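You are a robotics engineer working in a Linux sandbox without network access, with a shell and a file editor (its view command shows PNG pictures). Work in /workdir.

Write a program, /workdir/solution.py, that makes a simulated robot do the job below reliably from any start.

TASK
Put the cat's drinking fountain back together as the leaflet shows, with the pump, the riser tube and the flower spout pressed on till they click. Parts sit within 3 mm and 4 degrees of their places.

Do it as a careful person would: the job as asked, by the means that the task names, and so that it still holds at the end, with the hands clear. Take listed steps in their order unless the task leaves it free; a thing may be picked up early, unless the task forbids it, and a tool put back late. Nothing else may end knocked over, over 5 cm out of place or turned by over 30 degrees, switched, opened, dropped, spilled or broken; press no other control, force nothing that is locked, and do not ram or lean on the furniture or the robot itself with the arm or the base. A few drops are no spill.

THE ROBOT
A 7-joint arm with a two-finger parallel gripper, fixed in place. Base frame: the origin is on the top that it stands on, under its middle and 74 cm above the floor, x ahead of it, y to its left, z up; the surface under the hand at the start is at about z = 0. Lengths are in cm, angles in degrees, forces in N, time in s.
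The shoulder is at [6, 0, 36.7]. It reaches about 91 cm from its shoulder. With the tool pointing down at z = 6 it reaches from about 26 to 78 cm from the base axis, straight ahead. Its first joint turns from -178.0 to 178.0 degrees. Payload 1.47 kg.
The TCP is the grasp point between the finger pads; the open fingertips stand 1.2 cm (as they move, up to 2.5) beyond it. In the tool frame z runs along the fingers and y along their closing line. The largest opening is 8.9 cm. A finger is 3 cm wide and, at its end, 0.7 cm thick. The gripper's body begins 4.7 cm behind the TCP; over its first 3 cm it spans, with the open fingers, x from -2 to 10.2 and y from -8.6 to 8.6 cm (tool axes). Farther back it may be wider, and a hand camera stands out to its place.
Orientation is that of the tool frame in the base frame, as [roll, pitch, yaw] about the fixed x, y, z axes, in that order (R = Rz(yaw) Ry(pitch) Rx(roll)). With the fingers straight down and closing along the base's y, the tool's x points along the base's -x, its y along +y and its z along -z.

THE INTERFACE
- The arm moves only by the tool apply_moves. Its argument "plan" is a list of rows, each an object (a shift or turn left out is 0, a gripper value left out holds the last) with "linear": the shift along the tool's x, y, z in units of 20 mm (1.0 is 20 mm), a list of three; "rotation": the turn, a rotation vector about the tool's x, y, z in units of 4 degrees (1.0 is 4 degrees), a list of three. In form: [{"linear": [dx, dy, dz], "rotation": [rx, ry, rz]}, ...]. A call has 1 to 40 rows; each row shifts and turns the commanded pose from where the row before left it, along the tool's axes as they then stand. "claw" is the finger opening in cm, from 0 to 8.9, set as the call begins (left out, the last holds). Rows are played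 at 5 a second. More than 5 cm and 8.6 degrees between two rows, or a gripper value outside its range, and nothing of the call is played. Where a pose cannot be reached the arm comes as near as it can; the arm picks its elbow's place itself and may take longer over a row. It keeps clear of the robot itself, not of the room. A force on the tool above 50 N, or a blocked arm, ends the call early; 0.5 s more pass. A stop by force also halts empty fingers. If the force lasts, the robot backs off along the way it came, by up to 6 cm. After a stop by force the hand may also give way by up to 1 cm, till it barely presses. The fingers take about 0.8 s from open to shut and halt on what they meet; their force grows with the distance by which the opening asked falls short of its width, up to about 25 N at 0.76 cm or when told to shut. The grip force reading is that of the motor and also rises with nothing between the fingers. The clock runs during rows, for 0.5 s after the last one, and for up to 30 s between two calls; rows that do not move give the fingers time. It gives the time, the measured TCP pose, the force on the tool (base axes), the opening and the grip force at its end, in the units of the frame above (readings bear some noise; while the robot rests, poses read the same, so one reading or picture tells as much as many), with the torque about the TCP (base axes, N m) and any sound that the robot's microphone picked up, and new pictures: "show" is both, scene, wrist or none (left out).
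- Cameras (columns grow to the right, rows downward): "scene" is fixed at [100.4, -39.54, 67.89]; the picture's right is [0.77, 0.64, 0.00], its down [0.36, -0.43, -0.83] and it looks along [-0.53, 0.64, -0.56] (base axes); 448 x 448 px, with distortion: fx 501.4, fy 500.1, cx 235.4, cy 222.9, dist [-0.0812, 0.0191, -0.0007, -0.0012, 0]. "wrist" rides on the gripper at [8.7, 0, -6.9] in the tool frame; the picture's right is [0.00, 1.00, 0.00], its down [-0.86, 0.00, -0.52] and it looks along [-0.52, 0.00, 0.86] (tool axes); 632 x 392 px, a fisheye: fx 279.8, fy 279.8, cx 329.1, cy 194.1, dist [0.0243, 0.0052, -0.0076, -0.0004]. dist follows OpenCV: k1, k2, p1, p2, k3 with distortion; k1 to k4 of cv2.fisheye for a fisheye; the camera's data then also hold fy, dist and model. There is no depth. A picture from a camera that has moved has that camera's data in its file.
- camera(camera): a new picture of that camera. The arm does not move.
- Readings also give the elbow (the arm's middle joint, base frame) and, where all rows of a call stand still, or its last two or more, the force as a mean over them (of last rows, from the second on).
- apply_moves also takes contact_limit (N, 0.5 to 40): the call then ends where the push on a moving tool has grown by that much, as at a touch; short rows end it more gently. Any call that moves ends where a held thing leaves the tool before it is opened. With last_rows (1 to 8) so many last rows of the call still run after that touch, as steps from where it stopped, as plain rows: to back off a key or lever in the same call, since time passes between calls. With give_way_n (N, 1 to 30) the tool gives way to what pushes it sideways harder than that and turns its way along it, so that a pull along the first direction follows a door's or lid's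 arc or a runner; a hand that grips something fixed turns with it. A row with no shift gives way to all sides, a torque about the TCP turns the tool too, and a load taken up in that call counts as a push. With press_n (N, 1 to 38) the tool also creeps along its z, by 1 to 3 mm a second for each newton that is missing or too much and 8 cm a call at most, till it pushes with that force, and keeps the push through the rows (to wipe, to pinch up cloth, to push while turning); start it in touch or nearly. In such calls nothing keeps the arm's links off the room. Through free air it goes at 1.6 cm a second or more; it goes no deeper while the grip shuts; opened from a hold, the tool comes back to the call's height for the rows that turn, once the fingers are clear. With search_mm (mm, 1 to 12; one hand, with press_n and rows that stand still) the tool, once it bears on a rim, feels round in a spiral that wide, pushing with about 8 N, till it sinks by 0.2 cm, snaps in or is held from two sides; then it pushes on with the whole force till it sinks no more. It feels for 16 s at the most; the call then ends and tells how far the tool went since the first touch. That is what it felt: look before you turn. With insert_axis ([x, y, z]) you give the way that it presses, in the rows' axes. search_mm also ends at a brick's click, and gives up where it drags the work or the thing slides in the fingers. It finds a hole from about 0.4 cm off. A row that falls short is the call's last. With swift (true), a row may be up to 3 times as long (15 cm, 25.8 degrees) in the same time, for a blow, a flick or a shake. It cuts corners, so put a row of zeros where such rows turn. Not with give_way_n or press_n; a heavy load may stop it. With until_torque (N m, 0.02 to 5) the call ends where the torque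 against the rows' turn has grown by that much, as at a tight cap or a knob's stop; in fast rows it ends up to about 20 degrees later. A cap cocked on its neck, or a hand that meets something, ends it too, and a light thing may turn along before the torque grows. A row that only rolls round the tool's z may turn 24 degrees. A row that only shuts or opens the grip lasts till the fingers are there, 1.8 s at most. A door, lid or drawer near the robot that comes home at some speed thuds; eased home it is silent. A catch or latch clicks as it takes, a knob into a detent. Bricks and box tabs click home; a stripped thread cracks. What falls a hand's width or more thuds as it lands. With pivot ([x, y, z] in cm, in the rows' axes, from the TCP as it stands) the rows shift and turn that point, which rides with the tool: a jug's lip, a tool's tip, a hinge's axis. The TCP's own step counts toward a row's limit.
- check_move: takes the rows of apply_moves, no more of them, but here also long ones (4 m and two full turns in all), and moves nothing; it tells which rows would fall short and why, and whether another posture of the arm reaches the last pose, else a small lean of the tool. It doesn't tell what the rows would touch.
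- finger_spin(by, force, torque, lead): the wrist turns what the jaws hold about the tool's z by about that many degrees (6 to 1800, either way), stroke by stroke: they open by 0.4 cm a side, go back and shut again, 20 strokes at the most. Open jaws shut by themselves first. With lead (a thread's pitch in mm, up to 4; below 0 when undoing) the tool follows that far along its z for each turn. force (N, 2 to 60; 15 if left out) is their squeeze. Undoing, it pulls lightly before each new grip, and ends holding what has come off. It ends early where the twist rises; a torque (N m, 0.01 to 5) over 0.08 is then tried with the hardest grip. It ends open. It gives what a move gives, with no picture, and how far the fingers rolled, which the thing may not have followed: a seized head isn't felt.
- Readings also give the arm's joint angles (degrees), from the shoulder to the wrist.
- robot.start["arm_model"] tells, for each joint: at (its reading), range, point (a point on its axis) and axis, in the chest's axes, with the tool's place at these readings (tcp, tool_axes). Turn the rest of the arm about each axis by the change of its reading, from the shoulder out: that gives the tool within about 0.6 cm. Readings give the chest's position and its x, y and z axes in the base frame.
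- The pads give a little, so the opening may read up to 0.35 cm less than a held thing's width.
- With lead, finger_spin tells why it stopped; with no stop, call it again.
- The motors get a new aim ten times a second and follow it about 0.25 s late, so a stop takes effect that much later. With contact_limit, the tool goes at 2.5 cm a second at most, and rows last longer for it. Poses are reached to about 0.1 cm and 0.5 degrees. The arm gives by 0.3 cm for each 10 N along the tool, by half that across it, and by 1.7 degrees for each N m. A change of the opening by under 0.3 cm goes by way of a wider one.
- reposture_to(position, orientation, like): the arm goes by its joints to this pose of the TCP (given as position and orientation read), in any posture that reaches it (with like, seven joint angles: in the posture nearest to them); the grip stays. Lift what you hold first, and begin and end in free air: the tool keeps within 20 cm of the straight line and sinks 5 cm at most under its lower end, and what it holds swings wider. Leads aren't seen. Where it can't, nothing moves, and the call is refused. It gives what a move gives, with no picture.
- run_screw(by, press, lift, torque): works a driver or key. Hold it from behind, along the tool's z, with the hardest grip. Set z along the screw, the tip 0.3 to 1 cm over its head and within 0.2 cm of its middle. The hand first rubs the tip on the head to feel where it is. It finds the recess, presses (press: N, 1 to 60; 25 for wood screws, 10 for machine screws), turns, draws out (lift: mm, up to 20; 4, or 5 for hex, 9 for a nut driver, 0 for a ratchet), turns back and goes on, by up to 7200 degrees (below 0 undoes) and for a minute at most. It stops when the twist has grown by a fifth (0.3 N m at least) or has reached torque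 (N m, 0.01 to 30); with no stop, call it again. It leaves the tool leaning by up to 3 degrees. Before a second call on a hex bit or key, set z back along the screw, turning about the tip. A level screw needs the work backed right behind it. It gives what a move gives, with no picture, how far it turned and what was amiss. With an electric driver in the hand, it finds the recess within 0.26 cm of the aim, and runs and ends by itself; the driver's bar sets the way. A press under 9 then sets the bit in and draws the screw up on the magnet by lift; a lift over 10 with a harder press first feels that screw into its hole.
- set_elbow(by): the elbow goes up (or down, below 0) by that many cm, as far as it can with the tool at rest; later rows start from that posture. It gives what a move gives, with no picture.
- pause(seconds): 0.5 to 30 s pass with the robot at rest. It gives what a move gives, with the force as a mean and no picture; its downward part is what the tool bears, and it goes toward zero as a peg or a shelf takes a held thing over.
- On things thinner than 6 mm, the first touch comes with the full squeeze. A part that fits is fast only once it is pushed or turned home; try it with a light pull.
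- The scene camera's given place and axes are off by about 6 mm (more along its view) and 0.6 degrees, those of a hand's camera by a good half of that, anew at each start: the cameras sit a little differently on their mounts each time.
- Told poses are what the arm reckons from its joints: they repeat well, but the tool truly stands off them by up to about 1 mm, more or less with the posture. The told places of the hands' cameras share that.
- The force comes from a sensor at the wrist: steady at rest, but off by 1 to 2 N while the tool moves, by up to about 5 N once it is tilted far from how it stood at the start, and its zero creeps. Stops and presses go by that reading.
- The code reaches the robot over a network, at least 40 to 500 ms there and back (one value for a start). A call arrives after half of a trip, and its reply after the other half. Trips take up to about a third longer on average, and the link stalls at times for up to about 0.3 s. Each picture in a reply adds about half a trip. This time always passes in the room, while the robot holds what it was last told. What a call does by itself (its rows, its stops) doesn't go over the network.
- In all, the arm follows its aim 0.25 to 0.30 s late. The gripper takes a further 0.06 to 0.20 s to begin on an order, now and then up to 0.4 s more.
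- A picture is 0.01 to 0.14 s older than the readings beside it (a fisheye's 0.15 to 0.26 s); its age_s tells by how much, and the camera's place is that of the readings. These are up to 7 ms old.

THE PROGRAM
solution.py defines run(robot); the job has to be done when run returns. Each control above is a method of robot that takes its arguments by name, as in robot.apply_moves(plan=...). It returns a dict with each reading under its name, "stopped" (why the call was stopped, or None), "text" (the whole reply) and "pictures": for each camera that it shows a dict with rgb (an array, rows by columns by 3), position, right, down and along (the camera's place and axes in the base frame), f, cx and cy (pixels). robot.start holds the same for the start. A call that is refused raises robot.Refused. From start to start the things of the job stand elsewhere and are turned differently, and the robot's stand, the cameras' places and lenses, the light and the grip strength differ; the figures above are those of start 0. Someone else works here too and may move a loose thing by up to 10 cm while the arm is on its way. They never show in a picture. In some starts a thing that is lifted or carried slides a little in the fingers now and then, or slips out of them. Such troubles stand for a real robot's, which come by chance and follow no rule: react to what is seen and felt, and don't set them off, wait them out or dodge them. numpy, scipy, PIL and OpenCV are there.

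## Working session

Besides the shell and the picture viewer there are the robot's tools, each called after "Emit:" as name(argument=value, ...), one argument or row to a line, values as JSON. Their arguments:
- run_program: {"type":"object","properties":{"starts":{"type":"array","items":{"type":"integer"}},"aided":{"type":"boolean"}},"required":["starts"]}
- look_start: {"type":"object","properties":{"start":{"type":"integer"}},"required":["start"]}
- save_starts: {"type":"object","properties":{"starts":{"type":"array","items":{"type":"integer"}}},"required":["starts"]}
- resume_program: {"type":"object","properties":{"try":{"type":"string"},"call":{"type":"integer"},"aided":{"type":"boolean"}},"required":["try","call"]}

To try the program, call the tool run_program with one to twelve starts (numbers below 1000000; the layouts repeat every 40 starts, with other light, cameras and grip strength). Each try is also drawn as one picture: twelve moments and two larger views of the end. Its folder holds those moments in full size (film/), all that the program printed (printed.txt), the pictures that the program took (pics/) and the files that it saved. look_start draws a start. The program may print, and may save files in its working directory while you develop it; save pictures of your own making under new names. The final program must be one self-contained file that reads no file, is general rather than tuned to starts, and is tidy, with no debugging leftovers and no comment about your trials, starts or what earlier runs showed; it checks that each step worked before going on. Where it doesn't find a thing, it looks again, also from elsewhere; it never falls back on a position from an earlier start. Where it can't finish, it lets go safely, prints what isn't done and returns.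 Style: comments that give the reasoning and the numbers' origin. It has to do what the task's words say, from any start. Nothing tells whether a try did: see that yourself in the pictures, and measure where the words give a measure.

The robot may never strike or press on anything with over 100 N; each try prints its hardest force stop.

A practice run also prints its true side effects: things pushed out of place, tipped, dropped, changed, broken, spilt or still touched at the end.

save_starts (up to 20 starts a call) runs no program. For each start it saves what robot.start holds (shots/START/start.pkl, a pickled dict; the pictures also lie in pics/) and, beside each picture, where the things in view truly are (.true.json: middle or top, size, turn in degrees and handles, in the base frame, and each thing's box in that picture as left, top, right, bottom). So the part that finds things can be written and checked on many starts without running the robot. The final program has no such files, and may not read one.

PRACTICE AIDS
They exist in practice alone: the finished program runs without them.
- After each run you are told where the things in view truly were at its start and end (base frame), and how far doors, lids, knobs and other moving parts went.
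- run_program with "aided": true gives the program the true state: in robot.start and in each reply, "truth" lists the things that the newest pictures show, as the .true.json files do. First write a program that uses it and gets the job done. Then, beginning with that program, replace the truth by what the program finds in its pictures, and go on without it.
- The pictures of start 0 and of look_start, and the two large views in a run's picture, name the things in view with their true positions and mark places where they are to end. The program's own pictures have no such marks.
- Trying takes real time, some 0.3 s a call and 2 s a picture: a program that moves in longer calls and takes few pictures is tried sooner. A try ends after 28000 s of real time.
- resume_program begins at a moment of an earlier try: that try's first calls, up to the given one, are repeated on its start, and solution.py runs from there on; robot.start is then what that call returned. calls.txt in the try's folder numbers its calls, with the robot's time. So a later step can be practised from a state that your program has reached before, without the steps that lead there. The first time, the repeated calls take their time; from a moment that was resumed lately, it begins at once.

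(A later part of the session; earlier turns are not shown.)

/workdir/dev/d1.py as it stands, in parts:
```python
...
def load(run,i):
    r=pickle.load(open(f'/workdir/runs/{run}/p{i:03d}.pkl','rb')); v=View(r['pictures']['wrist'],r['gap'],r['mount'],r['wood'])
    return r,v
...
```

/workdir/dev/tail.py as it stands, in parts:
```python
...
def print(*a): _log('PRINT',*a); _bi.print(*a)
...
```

```bash
cd /workdir && cat > ev <<'E'
#!/bin/bash
# ev RUN START [lines] : the recovery events of a run
grep -E "^DROP|^PRINT|traces [0-9]|examined|grasp spin|^> (set_aside|click_home|put_in|unwind)|Error|pop|thud" /workdir/runs/$1_start$2/log.txt | sed -E 's/^ +#([0-9]+).*heard: ([a-z, ]*(pop|thud)).*/#\1 \2/; s/  */ /g; s/\[ /[/g; s/ \]/]/g; s/ yaw [-0-9.]+//g; s/\.[0-9]\//\//g' | awk '/^> /{printf "%s ", $2; next} {print}' | head -${3:-40} | cut -c1-230
E
chmod +x ev; ./ev 025 21 26; echo; ./ev 025 24 30
```

```text
unwind  grasp spin 49 lean 0 roll 0.00 r 40.6 rest 0 3.4 0.4 True
put_in DROP pump [43.65 -15.46 13.47]
PRINT injected slip of the pump
 traces 4 | 0.96 err [-0.1 -0.12 -0.55] tilt 177/0 | 0.77 err [-29.75 11.47 7.73] tilt 132/0 | 0.57 err [-29.7 5.45 6.13] tilt 133/0 | 0.38 err [-30.48 26.07 6.54] tilt 120/0
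 traces 4 | 0.47 err [0.32 -0.06 -0.02] tilt 1/0 | 0.32 err [2.03 -3.78 7.12] tilt 141/0
 examined True err [-0.07 0. -0.05] tilt 0/0
 grasp spin 51 lean 0 roll 0.00 r 40.1 rest 0 3.4 0.4 True
put_in  grasp spin 23 lean 0 roll 0.00 r 26.0 rest 0 3.4 0.4 True
put_in #110 thud
DROP foam [31.02 -21.15 13.66]
PRINT injected slip of the foam
 traces 4 | 0.89 err [-0.05 -0.05 0.29] tilt 0/0
 traces 4 | 0.99 err [-0.05 -0. 0.05] tilt 0/0 | 0.21 err [0.1 -4.72 7.51] tilt 70/0
 examined True err [-0.05 0. 0.] tilt 0/0
 grasp spin -69 lean 40 roll 0.00 r 28.7 rest 0 1.8 0.4 False
set_aside  grasp spin 17 lean 0 roll 0.00 r 25.0 rest 0 3.4 0.4 True
put_in  grasp spin 17 lean 0 roll 0.00 r 31.5 rest 0 1.56 0.4 True
put_in #198 thud
DROP tube [35.15 -26.14 15.75]
PRINT injected slip of the tube
 traces 4 | 0.68 err [-21.49 22.37 5.64] tilt 45/0 | 0.63 err [-23.69 26.02 3.97] tilt 55/0 | 0.45 err [-20.59 27.96 5.12] tilt 10/0 | 0.37 err [0.3 -25.6 -2.11] tilt 95/0
 traces 4 | 0.33 err [2.44 -4.45 3.43] tilt 64/0 | 0.29 err [-0.08 0.07 -1.57] tilt 57/0
 examined True err [-0.05 -0.06 0.] tilt 0/0
 grasp spin 31 lean 0 roll 0.00 r 34.0 rest 0 1.56 0.4 True
PRINT the tube is no longer where it was
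 traces 4 | 0.60 err [29.56 -24.09 1.74] tilt 40/0 | 0.47 err [-28.18 28.99 -1.71] tilt 55/0 | 0.47 err [-25.51 22.13 5.6] tilt 55/0 | 0.46 err [-28.93 24.43 3.28] tilt 137/0

unwind  grasp spin -41 lean 0 roll 0.00 r 36.3 rest 0 3.4 0.4 True
put_in DROP pump [42.76 -7.58 13.46]
PRINT injected slip of the pump
 traces 4 | 0.98 err [0.11 -0.06 -0.85] tilt 179/0 | 0.59 err [-27.6 6.68 6.2] tilt 137/0 | 0.53 err [-28.43 24.66 6.48] tilt 82/0 | 0.48 err [-28.54 -0.38 5.69] tilt 132/0
 traces 3 | 0.47 err [-0.09 0.54 -0.11] tilt 86/0 | 0.36 err [0.3 -1.61 -1.11] tilt 25/0
 examined True err [0.02 -0.01 -0.05] tilt 0/0
 grasp spin 44 lean 0 roll 0.00 r 35.0 rest 0 4.0 0.4 False
set_aside  grasp spin -52 lean 0 roll 0.00 r 40.0 rest 0 3.4 0.4 True
put_in  grasp spin 10 lean 0 roll 0.00 r 30.4 rest 0 3.4 0.4 True
put_in DROP foam [42.28 -15.9 13.53]
PRINT injected slip of the foam
 traces 4 | 0.82 err [0.16 -0.07 0.11] tilt 178/0
 traces 4 | 0.98 err [0.07 -0.03 0.03] tilt 0/0 | 0.18 err [3.84 1.67 8.22] tilt 90/0
 examined True err [0.06 -0.01 0.] tilt 0/0
 grasp spin 4 lean 0 roll 0.00 r 37.9 rest 0 3.4 0.4 True
put_in  grasp spin 18 lean 0 roll 0.00 r 59.6 rest 0 1.56 0.4 True
put_in DROP tube [51.98 -22.66 15.71]
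PRINT injected slip of the tube
 traces 4 | 0.45 err [-9.97 -25.1 0.56] tilt 68/53 | 0.43 err [-14.37 -25.1 -2.92] tilt 91/53 | 0.33 err [-12.37 -22.48 2.94] tilt 32/53 | 0.29 err [19.85 -29.63 2.45] tilt 61/53
 traces 4 | 0.27 err [-6.47 -24.65 -2.9] tilt 89/53 | 0.21 err [-14.58 -25.51 0.77] tilt 24/53
 examined False 
 traces 2 | 0.33 err [-11.82 -20.08 5.75] tilt 28/53 | 0.28 err [-9.93 -25.07 5.55] tilt 32/53
 examined False 
unwind  traces 4 | 0.54 err [-19.33 -25.65 -3.15] tilt 87/53 | 0.45 err [-9.67 -25.5 0.08] tilt 64/53 | 0.38 err [-14.6 -25.13 -2.86] tilt 95/53 | 0.25 err [20.01 -29.32 2.21] tilt 61/53
 traces 3 | 0.29 err [-14.72 -25.32 -3.14] tilt 90/53 | 0.26 err [-21.15 -25.87 -3.05] tilt 91/53
 examined False 
 traces 3 | 0.28 err [-5.55 -24.54 -2.85] tilt 91/53 | 0.27 err [-14.02 -25.83 5.18] tilt 125/53
 examined False 
unwind  traces 4 | 0.69 err [-3.43 -7.43 4.58] tilt 9/53 | 0.61 err [-7.36 -7.61 3.45] tilt 21/53 | 0.49 err [-9.95 -3.78 5.16] tilt 145/53 | 0.49 err [-26.29 -8.73 -3.07] tilt 111/53
 traces 4 | 0.35 err [-5.75 -8.47 3.46] tilt 88/53 | 0.33 err [0.26 -3.76 -1.89] tilt 35/53
```

```bash
cd /workdir && python3 - <<'E'
import pickle,glob
f=sorted(glob.glob('runs/025_start24/p*.pkl'))
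for g in f[::-1]:
    r=pickle.load(open(g,'rb')); t=[t for t in r['truth'] if 'tube' in t['name']]
    if t: print(g,t[0]); break
E
./lg 025 21 "PRINT injected slip of the tube" 75 | grep -A8 "grasp spin" | cut -c1-170; grep -n "pic " runs/025_start21/log.txt | awk -F'pic ' '{print $2}' | tail -1
```

```text
runs/025_start24/p131.pkl {'name': 'riser tube', 'centre': [53.3, -21.6, 3.6], 'size': [2.2, 2.1, 7.0], 'yaw': 161.0, 'tilt': 53, 'foot_top_z': [0.3, 6.8]}
 grasp spin 31 lean 0 roll 0.00 r 34.0 rest 0 1.56 0.4 True
 #230 apply 1 {'claw': 3.56} t 369.7 [29.8, -22.74, 13.79] F [0.2, 0.0, 0.3] T [0.0, 0.01, 0.0] gap 3.53
 #232 apply 17 t 373.9 [29.79, -24.37, 15.03] F [0.1, 0.2, 0.2] T [-0.03, 0.01, 0.0] gap 3.53
 fit tube 1 sup 0.66 at [29.73 -24.32 0.] moved [-0.03 0.04 0.] [0. 0. 0.03] err [-0.07 -0.02 0.] yaw 0.0 tilt 0.0/0 p65
> spot tube
 locate tube sup 0.20 at [26.85 -38.84 0.] from [27.88 -37.23 0.] err [-2.95 -14.54 -0.] yaw 0.0 tilt 0.0/0
 #234 apply 10 {'cl': np.float64(4.0)} t 376.8 [29.65, -24.32, 11.05] F [0.1, 0.2, 0.3] T [-0.04, 0.01, 0.01] gap 3.53
 fit tube 1 sup 0.53 at [29.71 -24.33 0.] moved [-0.02 -0.01 0.] [0. 0. 0.02] err [-0.09 -0.03 0.] yaw 0.1 tilt 0.0/0 p66
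> spot tube
--
 grasp spin 31 lean 0 roll 0.00 r 34.0 rest 0 1.56 0.4 True
 #267 apply 1 {'claw': 3.56} t 432.0 [29.75, -22.69, 13.71] F [-0.1, -0.1, 0.1] T [0.02, -0.02, 0.0] gap 3.53
 #269 apply 17 t 436.2 [29.78, -24.34, 15.07] F [0.1, -0.2, 0.3] T [0.03, 0.01, 0.0] gap 3.53
 fit tube 1 sup 0.62 at [29.74 -24.33 0.] moved [-0.03 0.01 0.] [0. 0. 0.02] err [-0.06 -0.03 -0.] yaw 0.0 tilt 0.0/0 p76
> spot tube
 locate tube sup 0.27 at [27.17 -38.48 0.] from [28.02 -37.09 0.] err [-2.63 -14.18 0.] yaw 0.0 tilt 0.0/0
 #271 apply 11 {'cl': np.float64(4.0)} t 439.4 [29.78, -24.3, 11.01] F [0.2, 0.0, 0.4] T [0.0, 0.01, 0.01] gap 3.53
 fit tube 1 sup 0.44 at [29.68 -24.32 0.] moved [-0.06 0.01 0.] [0. 0. 0.02] err [-0.12 -0.02 0.] yaw 0.1 tilt 0.0/0 p77
> spot tube
159 wrist
```

```bash
cd /workdir; ls; wc -l src/*.py dev/tail.py; cat src/1_head.py src/2_view.py
```

```text
build.sh
dev
ev
lg
pics
runs
shots
solution.py
src
start0
tab.py
tab.txt
tab2.py
view
   91 src/1_head.py
  207 src/2_view.py
  216 src/3_edges.py
  183 src/4_arm.py
  276 src/5_table.py
  501 src/6_job.py
   80 dev/tail.py
 1554 total
"""Puts the cat's drinking fountain together in the leaflet's order.

The leaflet shows: the pump into the large cell on the basin's floor, the foam into the small
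cell beside it, the riser tube onto the pump's outlet, then carrier, carbon filter and lid over
the tube, and last the flower onto the tube's top.

Things are found by their colours and then placed exactly by fitting their edges in the hand
camera's pictures. Lengths are in cm, angles in degrees, forces in N, all in the base frame.
Sizes of the parts and of the hand were measured in close pictures and by touch.
"""
from collections import Counter
from contextlib import suppress
from copy import copy
from dataclasses import dataclass, field
from functools import cache
from itertools import groupby, islice, product
from typing import NamedTuple

import cv2
import numpy as np
from scipy.ndimage import binary_opening, distance_transform_edt, gaussian_filter1d
from scipy.spatial.transform import Rotation

UP = np.array([0.0, 0.0, 1.0])


# ---------------------------------------------------------------- geometry

def turn(rotvec):
    return Rotation.from_rotvec(rotvec, degrees=True).as_matrix()


def turn_of(matrix):
    return Rotation.from_matrix(matrix).as_rotvec(degrees=True)


def wrap(angle, period=360.0):
    return (angle + period / 2) % period - period / 2


def heading(angle):
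    return np.array([np.cos(np.radians(angle)), np.sin(np.radians(angle)), 0.0])


def bearing(vector):
    return np.degrees(np.arctan2(vector[1], vector[0]))


def at_height(point, z):
    return np.array([point[0], point[1], z], float)


def apart(a, b):
    """Distance on the table's plane."""
    return float(np.hypot(a[0] - b[0], a[1] - b[1]))


def ramp(x, zero, one):
    return np.clip((x - zero) / (one - zero), 0, 1)


@dataclass
class Pose:
    """A frame. A part's frame lies in the middle of its underside, with z up."""
    p: np.ndarray
    R: np.ndarray = field(default_factory=lambda: np.eye(3))

    def __matmul__(self, other):
        return Pose(self.p + self.R @ other.p, self.R @ other.R)

    def inverse(self):
        return Pose(-self.R.T @ self.p, self.R.T)

    def of(self, points):
        return self.p + np.asarray(points, float) @ self.R.T

    def shifted(self, by):
        return Pose(self.p + by, self.R)

    @property
    def yaw(self):
        return bearing(self.R[:, 0])

    @property
    def tilt(self):
        return np.degrees(np.arccos(np.clip(self.R[2, 2], -1, 1)))


def upright(point, yaw=0.0, z=0.0):
    return Pose(at_height(point, z), turn(yaw * UP))


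# ---------------------------------------------------------------- pictures

CAMERA_MOUNT = Pose(np.array([8.7, 0.0, -6.9]),
                    np.array([[0, -0.8551, -0.5184], [1, 0, 0], [0, -0.5184, 0.8551]]))
# Against the table's wood, neutral grey has these log(red/green) and log(blue/green).
GREY = np.array([-0.24, 0.39])


def fingertip(gap):
    """How far the fingertips stand beyond the TCP; they swing forward as they shut."""
    return float(np.interp(gap, [0, 1.5, 2.6, 3.4, 4.5, 5.5, 7, 8.9],
                           [2.45, 2.54, 2.53, 2.47, 2.36, 2.2, 1.88, 1.24]))


def finger_blocks(gap):
    """Corners of the convex pieces of both fingers, in the tool's axes."""
    # Each section: distance behind the tip, half width, inner and outer side from the pad.
    pieces = (((0, 1.5, 0, 0.7), (1.8, 1.5, 0, 0.8)),
              ((1.8, 1.5, 0, 1.3), (3.8, 1.5, 0, 1.4)),
              ((3.8, 1.6, 0, 1.9), (5.3, 1.6, 0.2, 3.3), (7.0, 1.8, 0.2, 4.1)))
    return [np.array([[sx * half, side * (gap / 2 + y), fingertip(gap) - back]
                      for back, half, *sides in piece for y in sides for sx in (-1, 1)])
            for piece in pieces for side in (-1, 1)]


class View:
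    """A picture with its camera. Colours are taken relative to the table's wood, which makes
    them independent of the light and the camera's colour cast."""

    def __init__(self, picture, gap=None, mount=np.zeros(6), wood=None):
        self.rgb = picture["rgb"]
        axes = np.column_stack([picture["right"], picture["down"], picture["along"]])
        self.told = Pose(np.array(picture["position"], float), Rotation.from_matrix(axes).as_matrix())
        self.focal = np.array([picture["f"], picture.get("fy", picture["f"])])
        self.centre = np.array([picture["cx"], picture["cy"]])
        self.dist = np.array(picture.get("dist", np.zeros(5)), float)
        self.fisheye = picture.get("model") == "fisheye"
        self.set_mount(mount)
        self.valid = np.ones(self.rgb.shape[:2], np.uint8)
        if gap is not None:
            self._mask_hand(gap)
        hsv = cv2.cvtColor(self.rgb, cv2.COLOR_RGB2HSV)
        orange = (hsv[..., 0] >= 7) & (hsv[..., 0] <= 25) & (hsv[..., 1] > 75) & (hsv[..., 2] > 60)
        enough = orange.mean() > 0.05 or wood is None
        self.wood = np.median(self.rgb[orange], 0) if enough else wood
        # Balanced so that grey has three equal values and the wood's green is 128.
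        balance = 128 / self.wood / np.exp([GREY[0], 0, GREY[1]])
        red, green, blue = cv2.split((self.rgb * balance).astype(np.float32))
        self.channels = {"light": (red + green + blue) / 3, "cool": blue - red,
                         "green": green - (red + blue) / 2, "yellow": (red + green) / 2 - blue}
        self._classes = None

    def set_mount(self, mount):
        """Corrects the told camera pose by a shift and a turn in the camera's own axes."""
        self.mount = mount
        self.camera = self.told @ Pose(mount[:3], turn(mount[3:]))

    def _mask(self, points):
        cv2.fillConvexPoly(self.valid, cv2.convexHull(np.round(self.project(points)).astype(np.int32)), 0)

    def without(self, points):
        """The view less what a convex thing with these corners hides."""
        view = copy(self)
        view.valid = self.valid.copy()
        view._mask(points)
        return view

    def _mask_hand(self, gap):
        tool = self.told @ CAMERA_MOUNT.inverse()
        for block in finger_blocks(gap):
            self._mask(tool.of(block))
        rows, columns = np.indices(self.valid.shape)
        # The hand's body fills the last rows, and the lens's circle ends at 1.1 rad.
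        self.valid[-30:] = 0
        self.valid[np.hypot(columns - self.centre[0], rows - self.centre[1]) > 1.1 * self.focal[0]] = 0
        self.valid = cv2.erode(self.valid, np.ones((7, 7), np.uint8))

    def project(self, points):
        q = (points - self.camera.p) @ self.camera.R
        k = self.dist
        if self.fisheye:
            side = np.hypot(q[..., 0], q[..., 1]) + 1e-9
            a = np.minimum(np.arctan2(side, q[..., 2]), 1.5)
            a2 = a * a
            m = q[..., :2] * (a * (1 + a2 * (k[0] + a2 * (k[1] + a2 * (k[2] + a2 * k[3])))) / side)[..., None]
        else:
            m = q[..., :2] / np.maximum(q[..., 2:], 1e-3)
            r2 = np.minimum((m * m).sum(-1, keepdims=True), 1.5)
            m = m * (1 + r2 * (k[0] + r2 * k[1]))
        return m * self.focal + self.centre

    @staticmethod
    def sample(image, pixels):
        pixels = np.clip(pixels, -9, 9999).astype(np.float32)
        return cv2.remap(image, pixels[..., 0], pixels[..., 1], cv2.INTER_LINEAR)

    def sees(self, pixels):
        return self.sample(self.valid, pixels) > 0

    @property
    def classes(self):
        """For each colour class, how well each pixel fits it, from 0 to 1."""
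        if self._classes is None:
            smooth = cv2.GaussianBlur(self.rgb.astype(np.float32), (0, 0), 0.6)
            logs = np.log((smooth + 4) / (self.wood + 4)).astype(np.float32)
            level = logs[..., 1]
            u, v = logs[..., 0] - level, logs[..., 2] - level
            cool = (u * GREY[0] + v * GREY[1]) / (GREY @ GREY)      # wood 0, grey 1, foam 2.5
            green = -(u * GREY[1] - v * GREY[0]) / np.hypot(*GREY)  # 0 from wood to grey
            plain = ramp(np.abs(green), 0.2, 0.1)
            grey = plain * ramp(cool, 0.3, 0.6) * ramp(cool, 1.7, 1.35)
            found = {"wood": plain * ramp(cool, 0.55, 0.3) * ramp(level, -1.6, -1.2),
                     "pale": grey * ramp(level, -0.75, -0.35),
                     "dark": grey * ramp(level, -0.05, -0.35),
                     "teal": ramp(cool, 1.0, 1.3) * ramp(green, 0.04, 0.1) * ramp(cool, 2.3, 2.0),
                     "blue": ramp(cool, 1.4, 1.9),
                     "green": ramp(green, 0.15, 0.35) * ramp(cool, -0.2, 0.2) * ramp(cool, 1.7, 1.3),
                     "yellow": ramp(cool, -0.1, -0.4) * ramp(green, 0.1, 0.2)}
            # In the basin all is grey, and a part only stands out against what lies round it.
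            above = level - (cv2.medianBlur(np.uint8(np.clip(60 * level + 150, 0, 255)), 51) - 150.0) / 60
            found["darker"] = grey * ramp(above, -0.1, -0.3)
            found["paler"] = grey * np.maximum(ramp(above, 0.04, 0.15), cv2.blur(found["wood"], (41, 41)) > 0.5)
            self._classes = {name: image.astype(np.float32) for name, image in found.items()}
        return self._classes


# ---------------------------------------------------------------- finding things by colour

# What each thing shows when seen from above: rings of (class, height, inner and outer radius,
# share of the ring that must be of that class). The wood around a thing tells it from its
# picture on the leaflet.
LOOKS = {
    "basin": (("teal", 7.2, 7.9, 8.6, 0.5), ("pale", 7.2, 0, 7.2, 0.6), ("wood", 0, 9.5, 12, 0.5)),
    "basin with tube": (("teal", 7.2, 7.9, 8.6, 0.5), ("pale", 9, 0, 0.6, 0.7), ("wood", 0, 9.5, 12, 0.5)),
    "basin with lid": (("pale", 7.5, 2, 8.3, 0.9), ("wood", 7.5, 9, 10, 0.7)),
    "plant": (("pale", 0, 0, 5, 1), ("pale", 5, 0, 6, 1), ("green", 18, 0, 12, 0.8), ("green", 26, 0, 8, 0.8),
              ("wood", 0, 6.5, 9, 0.6)),
    "pump": (("dark", 1.2, 0, 1.4, 1), ("dark", 2.4, 0, 1.5, 1), ("wood", 0, 3, 4, 0.7)),
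    "foam": (("blue", 1.2, 0, 0.9, 1), ("blue", 2.4, 0, 0.8, 1), ("wood", 0, 2.4, 3.4, 0.6)),
    "tube": (("pale", 1.2, 0, 0.6, 1), ("pale", 4, 0, 0.6, 1), ("pale", 5.5, 0, 0.6, 1),
             ("wood", 0, 1.5, 2.5, 0.7), ("wood", 5.5, 1.2, 2, 0.5)),
    "carrier": (("pale", 1.2, 2, 6, 0.95), ("pale", 1.2, 6.8, 7.6, 1), ("wood", 0, 8, 8.8, 0.9)),
    "filter": (("dark", 1.2, 2.5, 6.6, 0.85), ("green", 2.4, 1.2, 2.1, 0.6), ("wood", 0, 7.4, 8.6, 0.6)),
    "lid": (("pale", 1.2, 2, 6, 0.9), ("pale", 1.2, 7.7, 8.4, 1), ("wood", 0, 8.9, 9.7, 0.8)),
    "flower": (("yellow", 2.4, 0, 0.7, 1), ("pale", 2, 1.3, 1.9, 0.9), ("wood", 0, 2.7, 3.7, 0.6)),
}
# What a part that has fallen shows round its middle, however it lies: (class, radius, share).
FALLEN_LOOKS = {"pump": (("darker", 1.4, 1),), "foam": (("blue", 0.9, 1),),
                "tube": (("paler", 0.6, 1), ("paler", 3.4, 0.3)), "carrier": (("pale", 7, 0.9),),
                "filter": (("dark", 6.3, 0.8), ("green", 2, 0.4)), "lid": (("pale", 7.5, 0.9),),
                "flower": (("yellow", 0.7, 0.8), ("pale", 2.2, 0.5))}


class Chart:
    """A square of the table on which the colours of several views are brought together."""

    def __init__(self, views, middle, reach, cell):
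        self.views, self.cell = views, cell
        steps = np.arange(-reach, reach + cell / 2, cell)
        self.xy = np.stack(np.meshgrid(middle[0] + steps, middle[1] + steps, indexing="ij"), -1)
        self._pixels, self._layers = {}, {}

    def layer(self, name, z):
        """How far the views agree on a class at this height. Wood counts if any view sees it,
        as the others may have had something in their way."""
        if z not in self._pixels:
            points = np.dstack([self.xy, np.full(self.xy.shape[:2], z)])
            self._pixels[z] = []
            for view in self.views:
                pixels = view.project(points)
                sharpness = (view.focal[0] / np.linalg.norm(points - view.camera.p, axis=-1)) ** 2
                self._pixels[z].append((pixels, view.sees(pixels) * sharpness))
        if (name, z) not in self._layers:
            weights = np.array([weight for _, weight in self._pixels[z]])
            values = np.array([view.sample(view.classes[name], pixels)
                               for view, (pixels, _) in zip(self.views, self._pixels[z])])
            seen = weights.sum(0)
            merged = (values * (weights > 0)).max(0) if name == "wood" else (values * weights).sum(0) / (seen + 1e-9)
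            self._layers[name, z] = merged.astype(np.float32), (seen > 0).astype(np.float32)
        return self._layers[name, z]

    def score(self, look):
        total = 1.0
        for name, z, inner, outer, share in look:
            steps = np.arange(-int(outer / self.cell), int(outer / self.cell) + 1) * self.cell
            radius = np.hypot(*np.meshgrid(steps, steps))
            ring = ((radius >= inner) & (radius <= outer)).astype(np.float32)
            value, seen = (cv2.filter2D(a, -1, ring / ring.sum(), borderType=cv2.BORDER_CONSTANT)
                           for a in self.layer(name, z))
            # A ring may be half out of view; a small slope above the share keeps the peak sharp.
            mean = np.maximum(value, 0) / np.maximum(seen, 0.5)
            total = total * (0.85 * np.minimum(mean / share, 1) + 0.15 * mean)
        return total

    def candidates(self, look, allowed=True, count=1, least=0.12, lifts=(0,)):
        """The best of the allowed places, each with the lift by which the look fits best."""
        scores = np.array([self.score([(name, z + lift, *ring) for name, z, *ring in look]) for lift in lifts])
        score, found = scores.max(0) * allowed, []
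        while len(found) < count and score.max() > least:
            best = np.unravel_index(score.argmax(), score.shape)
            away = np.linalg.norm(self.xy - self.xy[best], axis=-1)
            layer = scores[(slice(None), *best)].argmax()
            top = (away < 1.5) & (scores[layer] > 0.93 * score[best])
            found.append(at_height(self.xy[top].mean(0), lifts[layer]))
            score[away < 4] = 0
        return found
```

```bash
cd /workdir; cat src/3_edges.py
```

```text
# ---------------------------------------------------------------- placing things by their edges
# A curve is an array of three layers: points, directions along it and outward directions.

def ring(radius, z, facing=0.0, span=360.0, count=40, x=0.0):
    angles = np.radians(facing + span * ((np.arange(count) + 0.5) / count - 0.5))
    out = np.column_stack([np.cos(angles), np.sin(angles), np.zeros(count)])
    return np.array([radius * out + [x, 0, z], np.cross(UP, out), out])


def line(a, b, out, count=8):
    a, b = np.array(a, float), np.array(b, float)
    points = a + np.linspace(0.12, 0.88, count)[:, None] * (b - a)
    return np.array([points, np.tile((b - a) / np.linalg.norm(b - a), (count, 1)), np.tile(out, (count, 1))])


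def repeated(curve, times):
    return np.hstack([curve @ turn(360 * k / times * UP).T for k in range(times)])


def flanks(eye, radius, low, high):
    """The two sides of an upright cylinder as the eye sees them."""
    spread = np.degrees(np.arccos(min(radius / max(np.hypot(*eye[:2]), 1e-6), 1)))
    outs = [heading(bearing(eye) + side * spread) for side in (-1, 1)]
    return np.hstack([line(radius * out + low * UP, radius * out + high * UP, out) for out in outs])


def box_outline(eye, half_x, half_y, low, high):
    """The edges of a box that part a face which the eye sees from one which it does not."""
    half, middle = np.array([half_x, half_y, (high - low) / 2]), (high + low) / 2 * UP
    axes, curves = np.eye(3), []
    for i, a, b in product(range(3), (-1, 1), (-1, 1)):
        first, second = a * axes[(i + 1) % 3], b * axes[(i + 2) % 3]
        if ((eye - middle - half * first) @ first > 0.6) != ((eye - middle - half * second) @ second > 0.6):
            centre = middle + half * (first + second)
            curves.append(line(centre - half * axes[i], centre + half * axes[i], first + second))
    return np.hstack(curves)


class Edge(NamedTuple):
    curve: np.ndarray
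    channel: str
    sign: int            # 1 if the channel rises outward, or is highest on a stripe
    stripe: bool = False
    fine: bool = False   # easily confused, so only used once the fit is near
    behind: str = ""     # "wood" or "grey", if it only shows against that


def edges_of(name, eye):
    """What a thing shows to an eye at this place in its frame."""
    near, far = bearing(eye), bearing(eye) + 180
    elevation = float(np.degrees(np.arctan2(eye[2] - 2, np.hypot(*eye[:2]))))
    if name.startswith("basin"):
        bore = Edge(ring(0.35, 10.6, count=14), "light", 1, fine=True)
        if name == "basin with lid":
            return [Edge(ring(8.57, 7.46, count=60), "cool", -1), bore]
        rim = [Edge(ring(8.0, 7.22, far, 330, 66), "cool", 1), Edge(ring(8.45, 7.2, far, 200), "cool", -1)]
        if name == "basin with tube":
            return rim + [bore]
        bars = [line([x, -1.9, 1.37], [x, 1.9, 1.37], [1, 0, 0]) for x in (-2.2, 2.2, 4.38)]
        bars += [line([-2.2, y, 1.37], [4.38, y, 1.37], [0, 1, 0], 14) for y in (-1.9, 1.9)]
        return rim + [Edge(np.hstack(bars), "cool", 1, stripe=True, fine=True)]
    if name == "pump":
        outlet = [Edge(ring(0.26, 3.93, count=10), "light", 1, fine=True)] * (elevation > 25)
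        outlet += [Edge(np.hstack([flanks(eye, 0.45, 3.3, 3.9), ring(0.45, 3.9, far, 120, 4)]), "light", 1,
                        fine=True)] * (abs(elevation) < 20)
        return [Edge(box_outline(eye, 1.922, 1.631, 0.138, 2.935), "light", 1)] + outlet
    if name == "foam":
        return [Edge(box_outline(eye, 0.85, 1.646, 0.0, 2.762), "cool", -1)]
    if name == "tube":
        foot = ring(1.05, 0.02, near if eye[2] > 0 else far, 150, 12)
        outline = np.hstack([flanks(eye, 0.8, 1.2, 6.0), foot])
        if elevation < 35:
            outline = np.hstack([outline, flanks(eye, 0.57, 6.3, 7.0), ring(0.5, 7.0, far if eye[2] > 7 else near, 150, 6)])
            return [Edge(outline, "cool", -1, behind="wood"), Edge(outline, "light", -1, behind="grey")]
        return [Edge(outline, "cool", -1, behind="wood"), Edge(foot, "light", -1, behind="grey"),
                Edge(ring(0.35, 7.0, count=14), "light", 1, fine=True)]
    if name == "carrier":
        slots = repeated(line([2.6, 0, 0.34], [6.4, 0, 0.34], [0, 1, 0], 3), 24)
        return [Edge(ring(7.70, 1.47, count=60), "cool", -1, behind="wood"),
                Edge(ring(0.865, 2.02, count=16), "light", 1, fine=True),
                Edge(slots, "light", -1, stripe=True, fine=True)]
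    if name == "filter":
        spokes = repeated(line([2.4, 0, 1.02], [6.6, 0, 1.02], [0, 1, 0], 5), 6)
        return [Edge(ring(6.96, 0.84, far, 240), "cool", -1, behind="wood"),
                Edge(ring(6.98, 0.42, near, 100, 20), "cool", -1, behind="wood"),
                Edge(ring(6.96, 0.84, far, 240), "light", 1, behind="grey"),
                Edge(ring(1.957, 2.32, far, 160, 14), "green", -1, fine=True),
                Edge(ring(1.544, 2.32, count=20), "light", 1, fine=True),
                Edge(spokes, "green", 1, stripe=True, fine=True)]
    if name == "lid":
        dots = repeated(ring(0.18, 0.83, count=3, x=6.79), 24)
        return [Edge(ring(8.57, 0.76, count=60), "cool", -1),
                Edge(ring(0.862, 2.72, count=16), "light", 1, fine=True), Edge(dots, "light", 1, fine=True)]
    petals = repeated(ring(0.75, 1.75, span=90, count=5, x=1.59), 8)
    petals[0, petals[2] @ (eye - 1.6 * UP) * np.sign(elevation) > 2, 2] = 1.45   # where their lower edge is the outline
    if elevation > 0:
        middle = np.hstack([ring(0.95, 2.03, near, 200, 14), ring(0.77, 2.55, far, 100, 8)])
    else:
        middle = np.hstack([ring(0.95, 1.45, near, 200, 14), ring(0.95, 0, far, 100, 8)])
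    return [Edge(middle, "yellow", -1), Edge(petals, "cool", -1, fine=True, behind="wood")]


def measure(view, pose, edge, window):
    """Looks across a curve for its edge, within a window of pixels. Gives the points in view,
    how each moves in the picture when it moves in space, the edge's offset, and its strength."""
    points, along, out = pose.of(edge.curve[0]), edge.curve[1] @ pose.R.T, edge.curve[2] @ pose.R.T
    pixels = view.project(points)
    slopes = np.stack([view.project(points + 0.01 * axis) - pixels for axis in np.eye(3)], -1) / 0.01
    tangent = np.einsum("nij,nj->ni", slopes, along)
    tangent /= np.linalg.norm(tangent, axis=1, keepdims=True) + 1e-9
    normal = tangent[:, ::-1] * [-1, 1]
    normal *= np.sign(np.einsum("ni,nij,nj->n", normal, slopes, out))[:, None]
    steps = np.arange(-window - 3, window + 3.1, 0.5)
    path = pixels[:, None] + steps[:, None] * normal[:, None]
    profile = sum(view.sample(view.channels[edge.channel], path + k * tangent[:, None]) for k in (-1, 0, 1)) / 3
    if edge.stripe:
        response = -6 * gaussian_filter1d(profile, 2.4, order=2)
    else:
        response = 2 * gaussian_filter1d(profile, 1.3, order=1)
    clear = view.sees(path)
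    response = (edge.sign * response * clear)[:, 5:-5]
    best = response[:, 1:-1].argmax(1) + 1
    before, peak, after = (response[np.arange(len(best)), best + k] for k in (-1, 0, 1))
    offset = steps[best + 5] + 0.25 * np.clip((before - after) / (before - 2 * peak + after - 1e-9), -1, 1)
    strength = peak * (peak >= before) * (peak >= after)
    seen = clear[:, len(steps) // 2]
    return points[seen], np.einsum("ni,nij->nj", normal, slopes)[seen], offset[seen], strength[seen]


class Fit(NamedTuple):
    pose: Pose
    support: float       # the share of the edges in view that lie within a pixel or 0.07 cm of their place
    mount: np.ndarray


# How far a fit may go from its guess: shifts along and turns about three axes.
ON_LEVEL = (3, 3, 0, 0, 0, 30)
GOOD_FIT, SURE_FIT = 0.6, 0.8
WIDE, NARROW = (14, 10, 7, 4, 3, 2), (4, 3, 2)


def fit(views, name, guess, freedom=ON_LEVEL, windows=NARROW, about=None, behind="wood", mount_freedom=0.0):
    """Moves a thing, and if asked the camera's mount, till its edges lie on those in the views.
    The freedom is meant in the frame 'about', by default a level one at the thing."""
    about = about or Pose(guess.p)
    scale = np.r_[freedom, np.full(6, mount_freedom)]
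    state, pose, support = np.zeros(12), guess, 0.0
    mount = views[0].mount
    for window in windows:
        rows, offsets, strengths = [], [], []
        for view in views:
            for edge in edges_of(name, pose.inverse().of(view.camera.p)):
                if (edge.fine and window > 4) or edge.behind not in ("", behind):
                    continue
                points, slope, offset, strength = measure(view, pose, edge, window)
                rows.append(np.hstack([slope @ about.R, np.radians(np.cross(points - about.of(state[:3]), slope)) @ about.R,
                                       -slope @ view.camera.R,
                                       -np.radians(np.cross(points - view.camera.p, slope)) @ view.camera.R]))
                offsets.append(offset)
                strengths.append(strength)
        if sum(map(len, offsets)) < 10:
            return Fit(guess, 0.0, mount)
        rows, offsets = np.vstack(rows), np.concatenate(offsets)
        tolerance = np.maximum(0.07 * np.linalg.norm(rows[:, :3], axis=1), 1)
        rows = rows * scale
        trust = ramp(np.concatenate(strengths), 1, 3)   # the pictures' grain gives about 1
        # Weighted least squares; the weights shut out stray edges more and more.
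        step, so_far = np.zeros(12), state / np.maximum(scale, 1e-9)
        for spread in np.geomspace(window / 2, max(window / 8, 0.35), 5):
            weight = trust / (1 + ((offsets - rows @ step) / spread) ** 2) ** 2 / (2 * spread) ** 2
            step = np.linalg.solve(rows.T * weight @ rows + np.eye(12), rows.T * weight @ offsets - so_far)
        state += step * scale
        pose = about @ Pose(state[:3], turn(state[3:6])) @ about.inverse() @ guess
        support = float(np.mean(trust * (np.abs(offsets - rows @ step) < tolerance)))
        if mount_freedom:
            for view in views:
                view.set_mount(mount + state[6:])
    return Fit(pose, support, mount + state[6:])


# The turn after which a thing looks the same again, and the step in which its turn is sought.
PERIODS = {"basin": (360, 8), "basin with tube": (1, 1), "basin with lid": (1, 1),
           "pump": (180, 20), "foam": (180, 20), "tube": (1, 1),
           "carrier": (15, 3), "filter": (60, 5), "lid": (15, 2.5), "flower": (45, 15)}


def locate(views, name, point, z=0.0):
    """The fit of an upright thing that stands within about a centimetre of the point."""
    period, step = PERIODS[name]
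    windows = WIDE
    if name not in ("pump", "foam"):   # round things can be centred before their turn is known
        point, windows = fit(views, name, upright(point, 0, z), (3, 3, 0, 0, 0, 0), WIDE[:3]).pose.p, NARROW
    fits = [fit(views, name, upright(point, yaw, z), windows=windows) for yaw in np.arange(0, period, step)]
    return fit(views, name, max(fits, key=lambda found: found.support).pose)


def locate_fallen(views, name, middle, height, behind):
    """The fit of a part of that height whose middle is near a point, however it is turned."""
    def settle(pose, windows):
        about = Pose(pose.of(height / 2 * UP))
        return fit(views, name, pose, (1, 1, 1, 15, 15, 15), windows, about, behind)

    def best(fits, count):
        return sorted(fits, key=lambda found: -found.support)[:count]

    period, step = PERIODS[name]
    disc = name in ("carrier", "filter", "lid")
    tilts = product((20, 40) if disc else (30, 60, 90, 120, 150, 180), (0, 90) if period == 180 else (0,))
    turns = [turn(yaw * UP) @ turn(tilt * heading(side)) for tilt, side in [(0, 0), *tilts]
             for yaw in range(0, 360, 45 if disc else 24)]
    fits = [settle(Pose(middle - R @ (height / 2 * UP), R), (14, 10, 7, 5) if disc else (9, 6, 4, 3)) for R in turns]
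    spins = [0] if period == 180 else np.arange(0, period, step)
    fits = [settle(found.pose @ upright((0, 0), spin), NARROW) for found in best(fits, 6) for spin in spins]
    return settle(best(fits, 1)[0].pose, NARROW)
```

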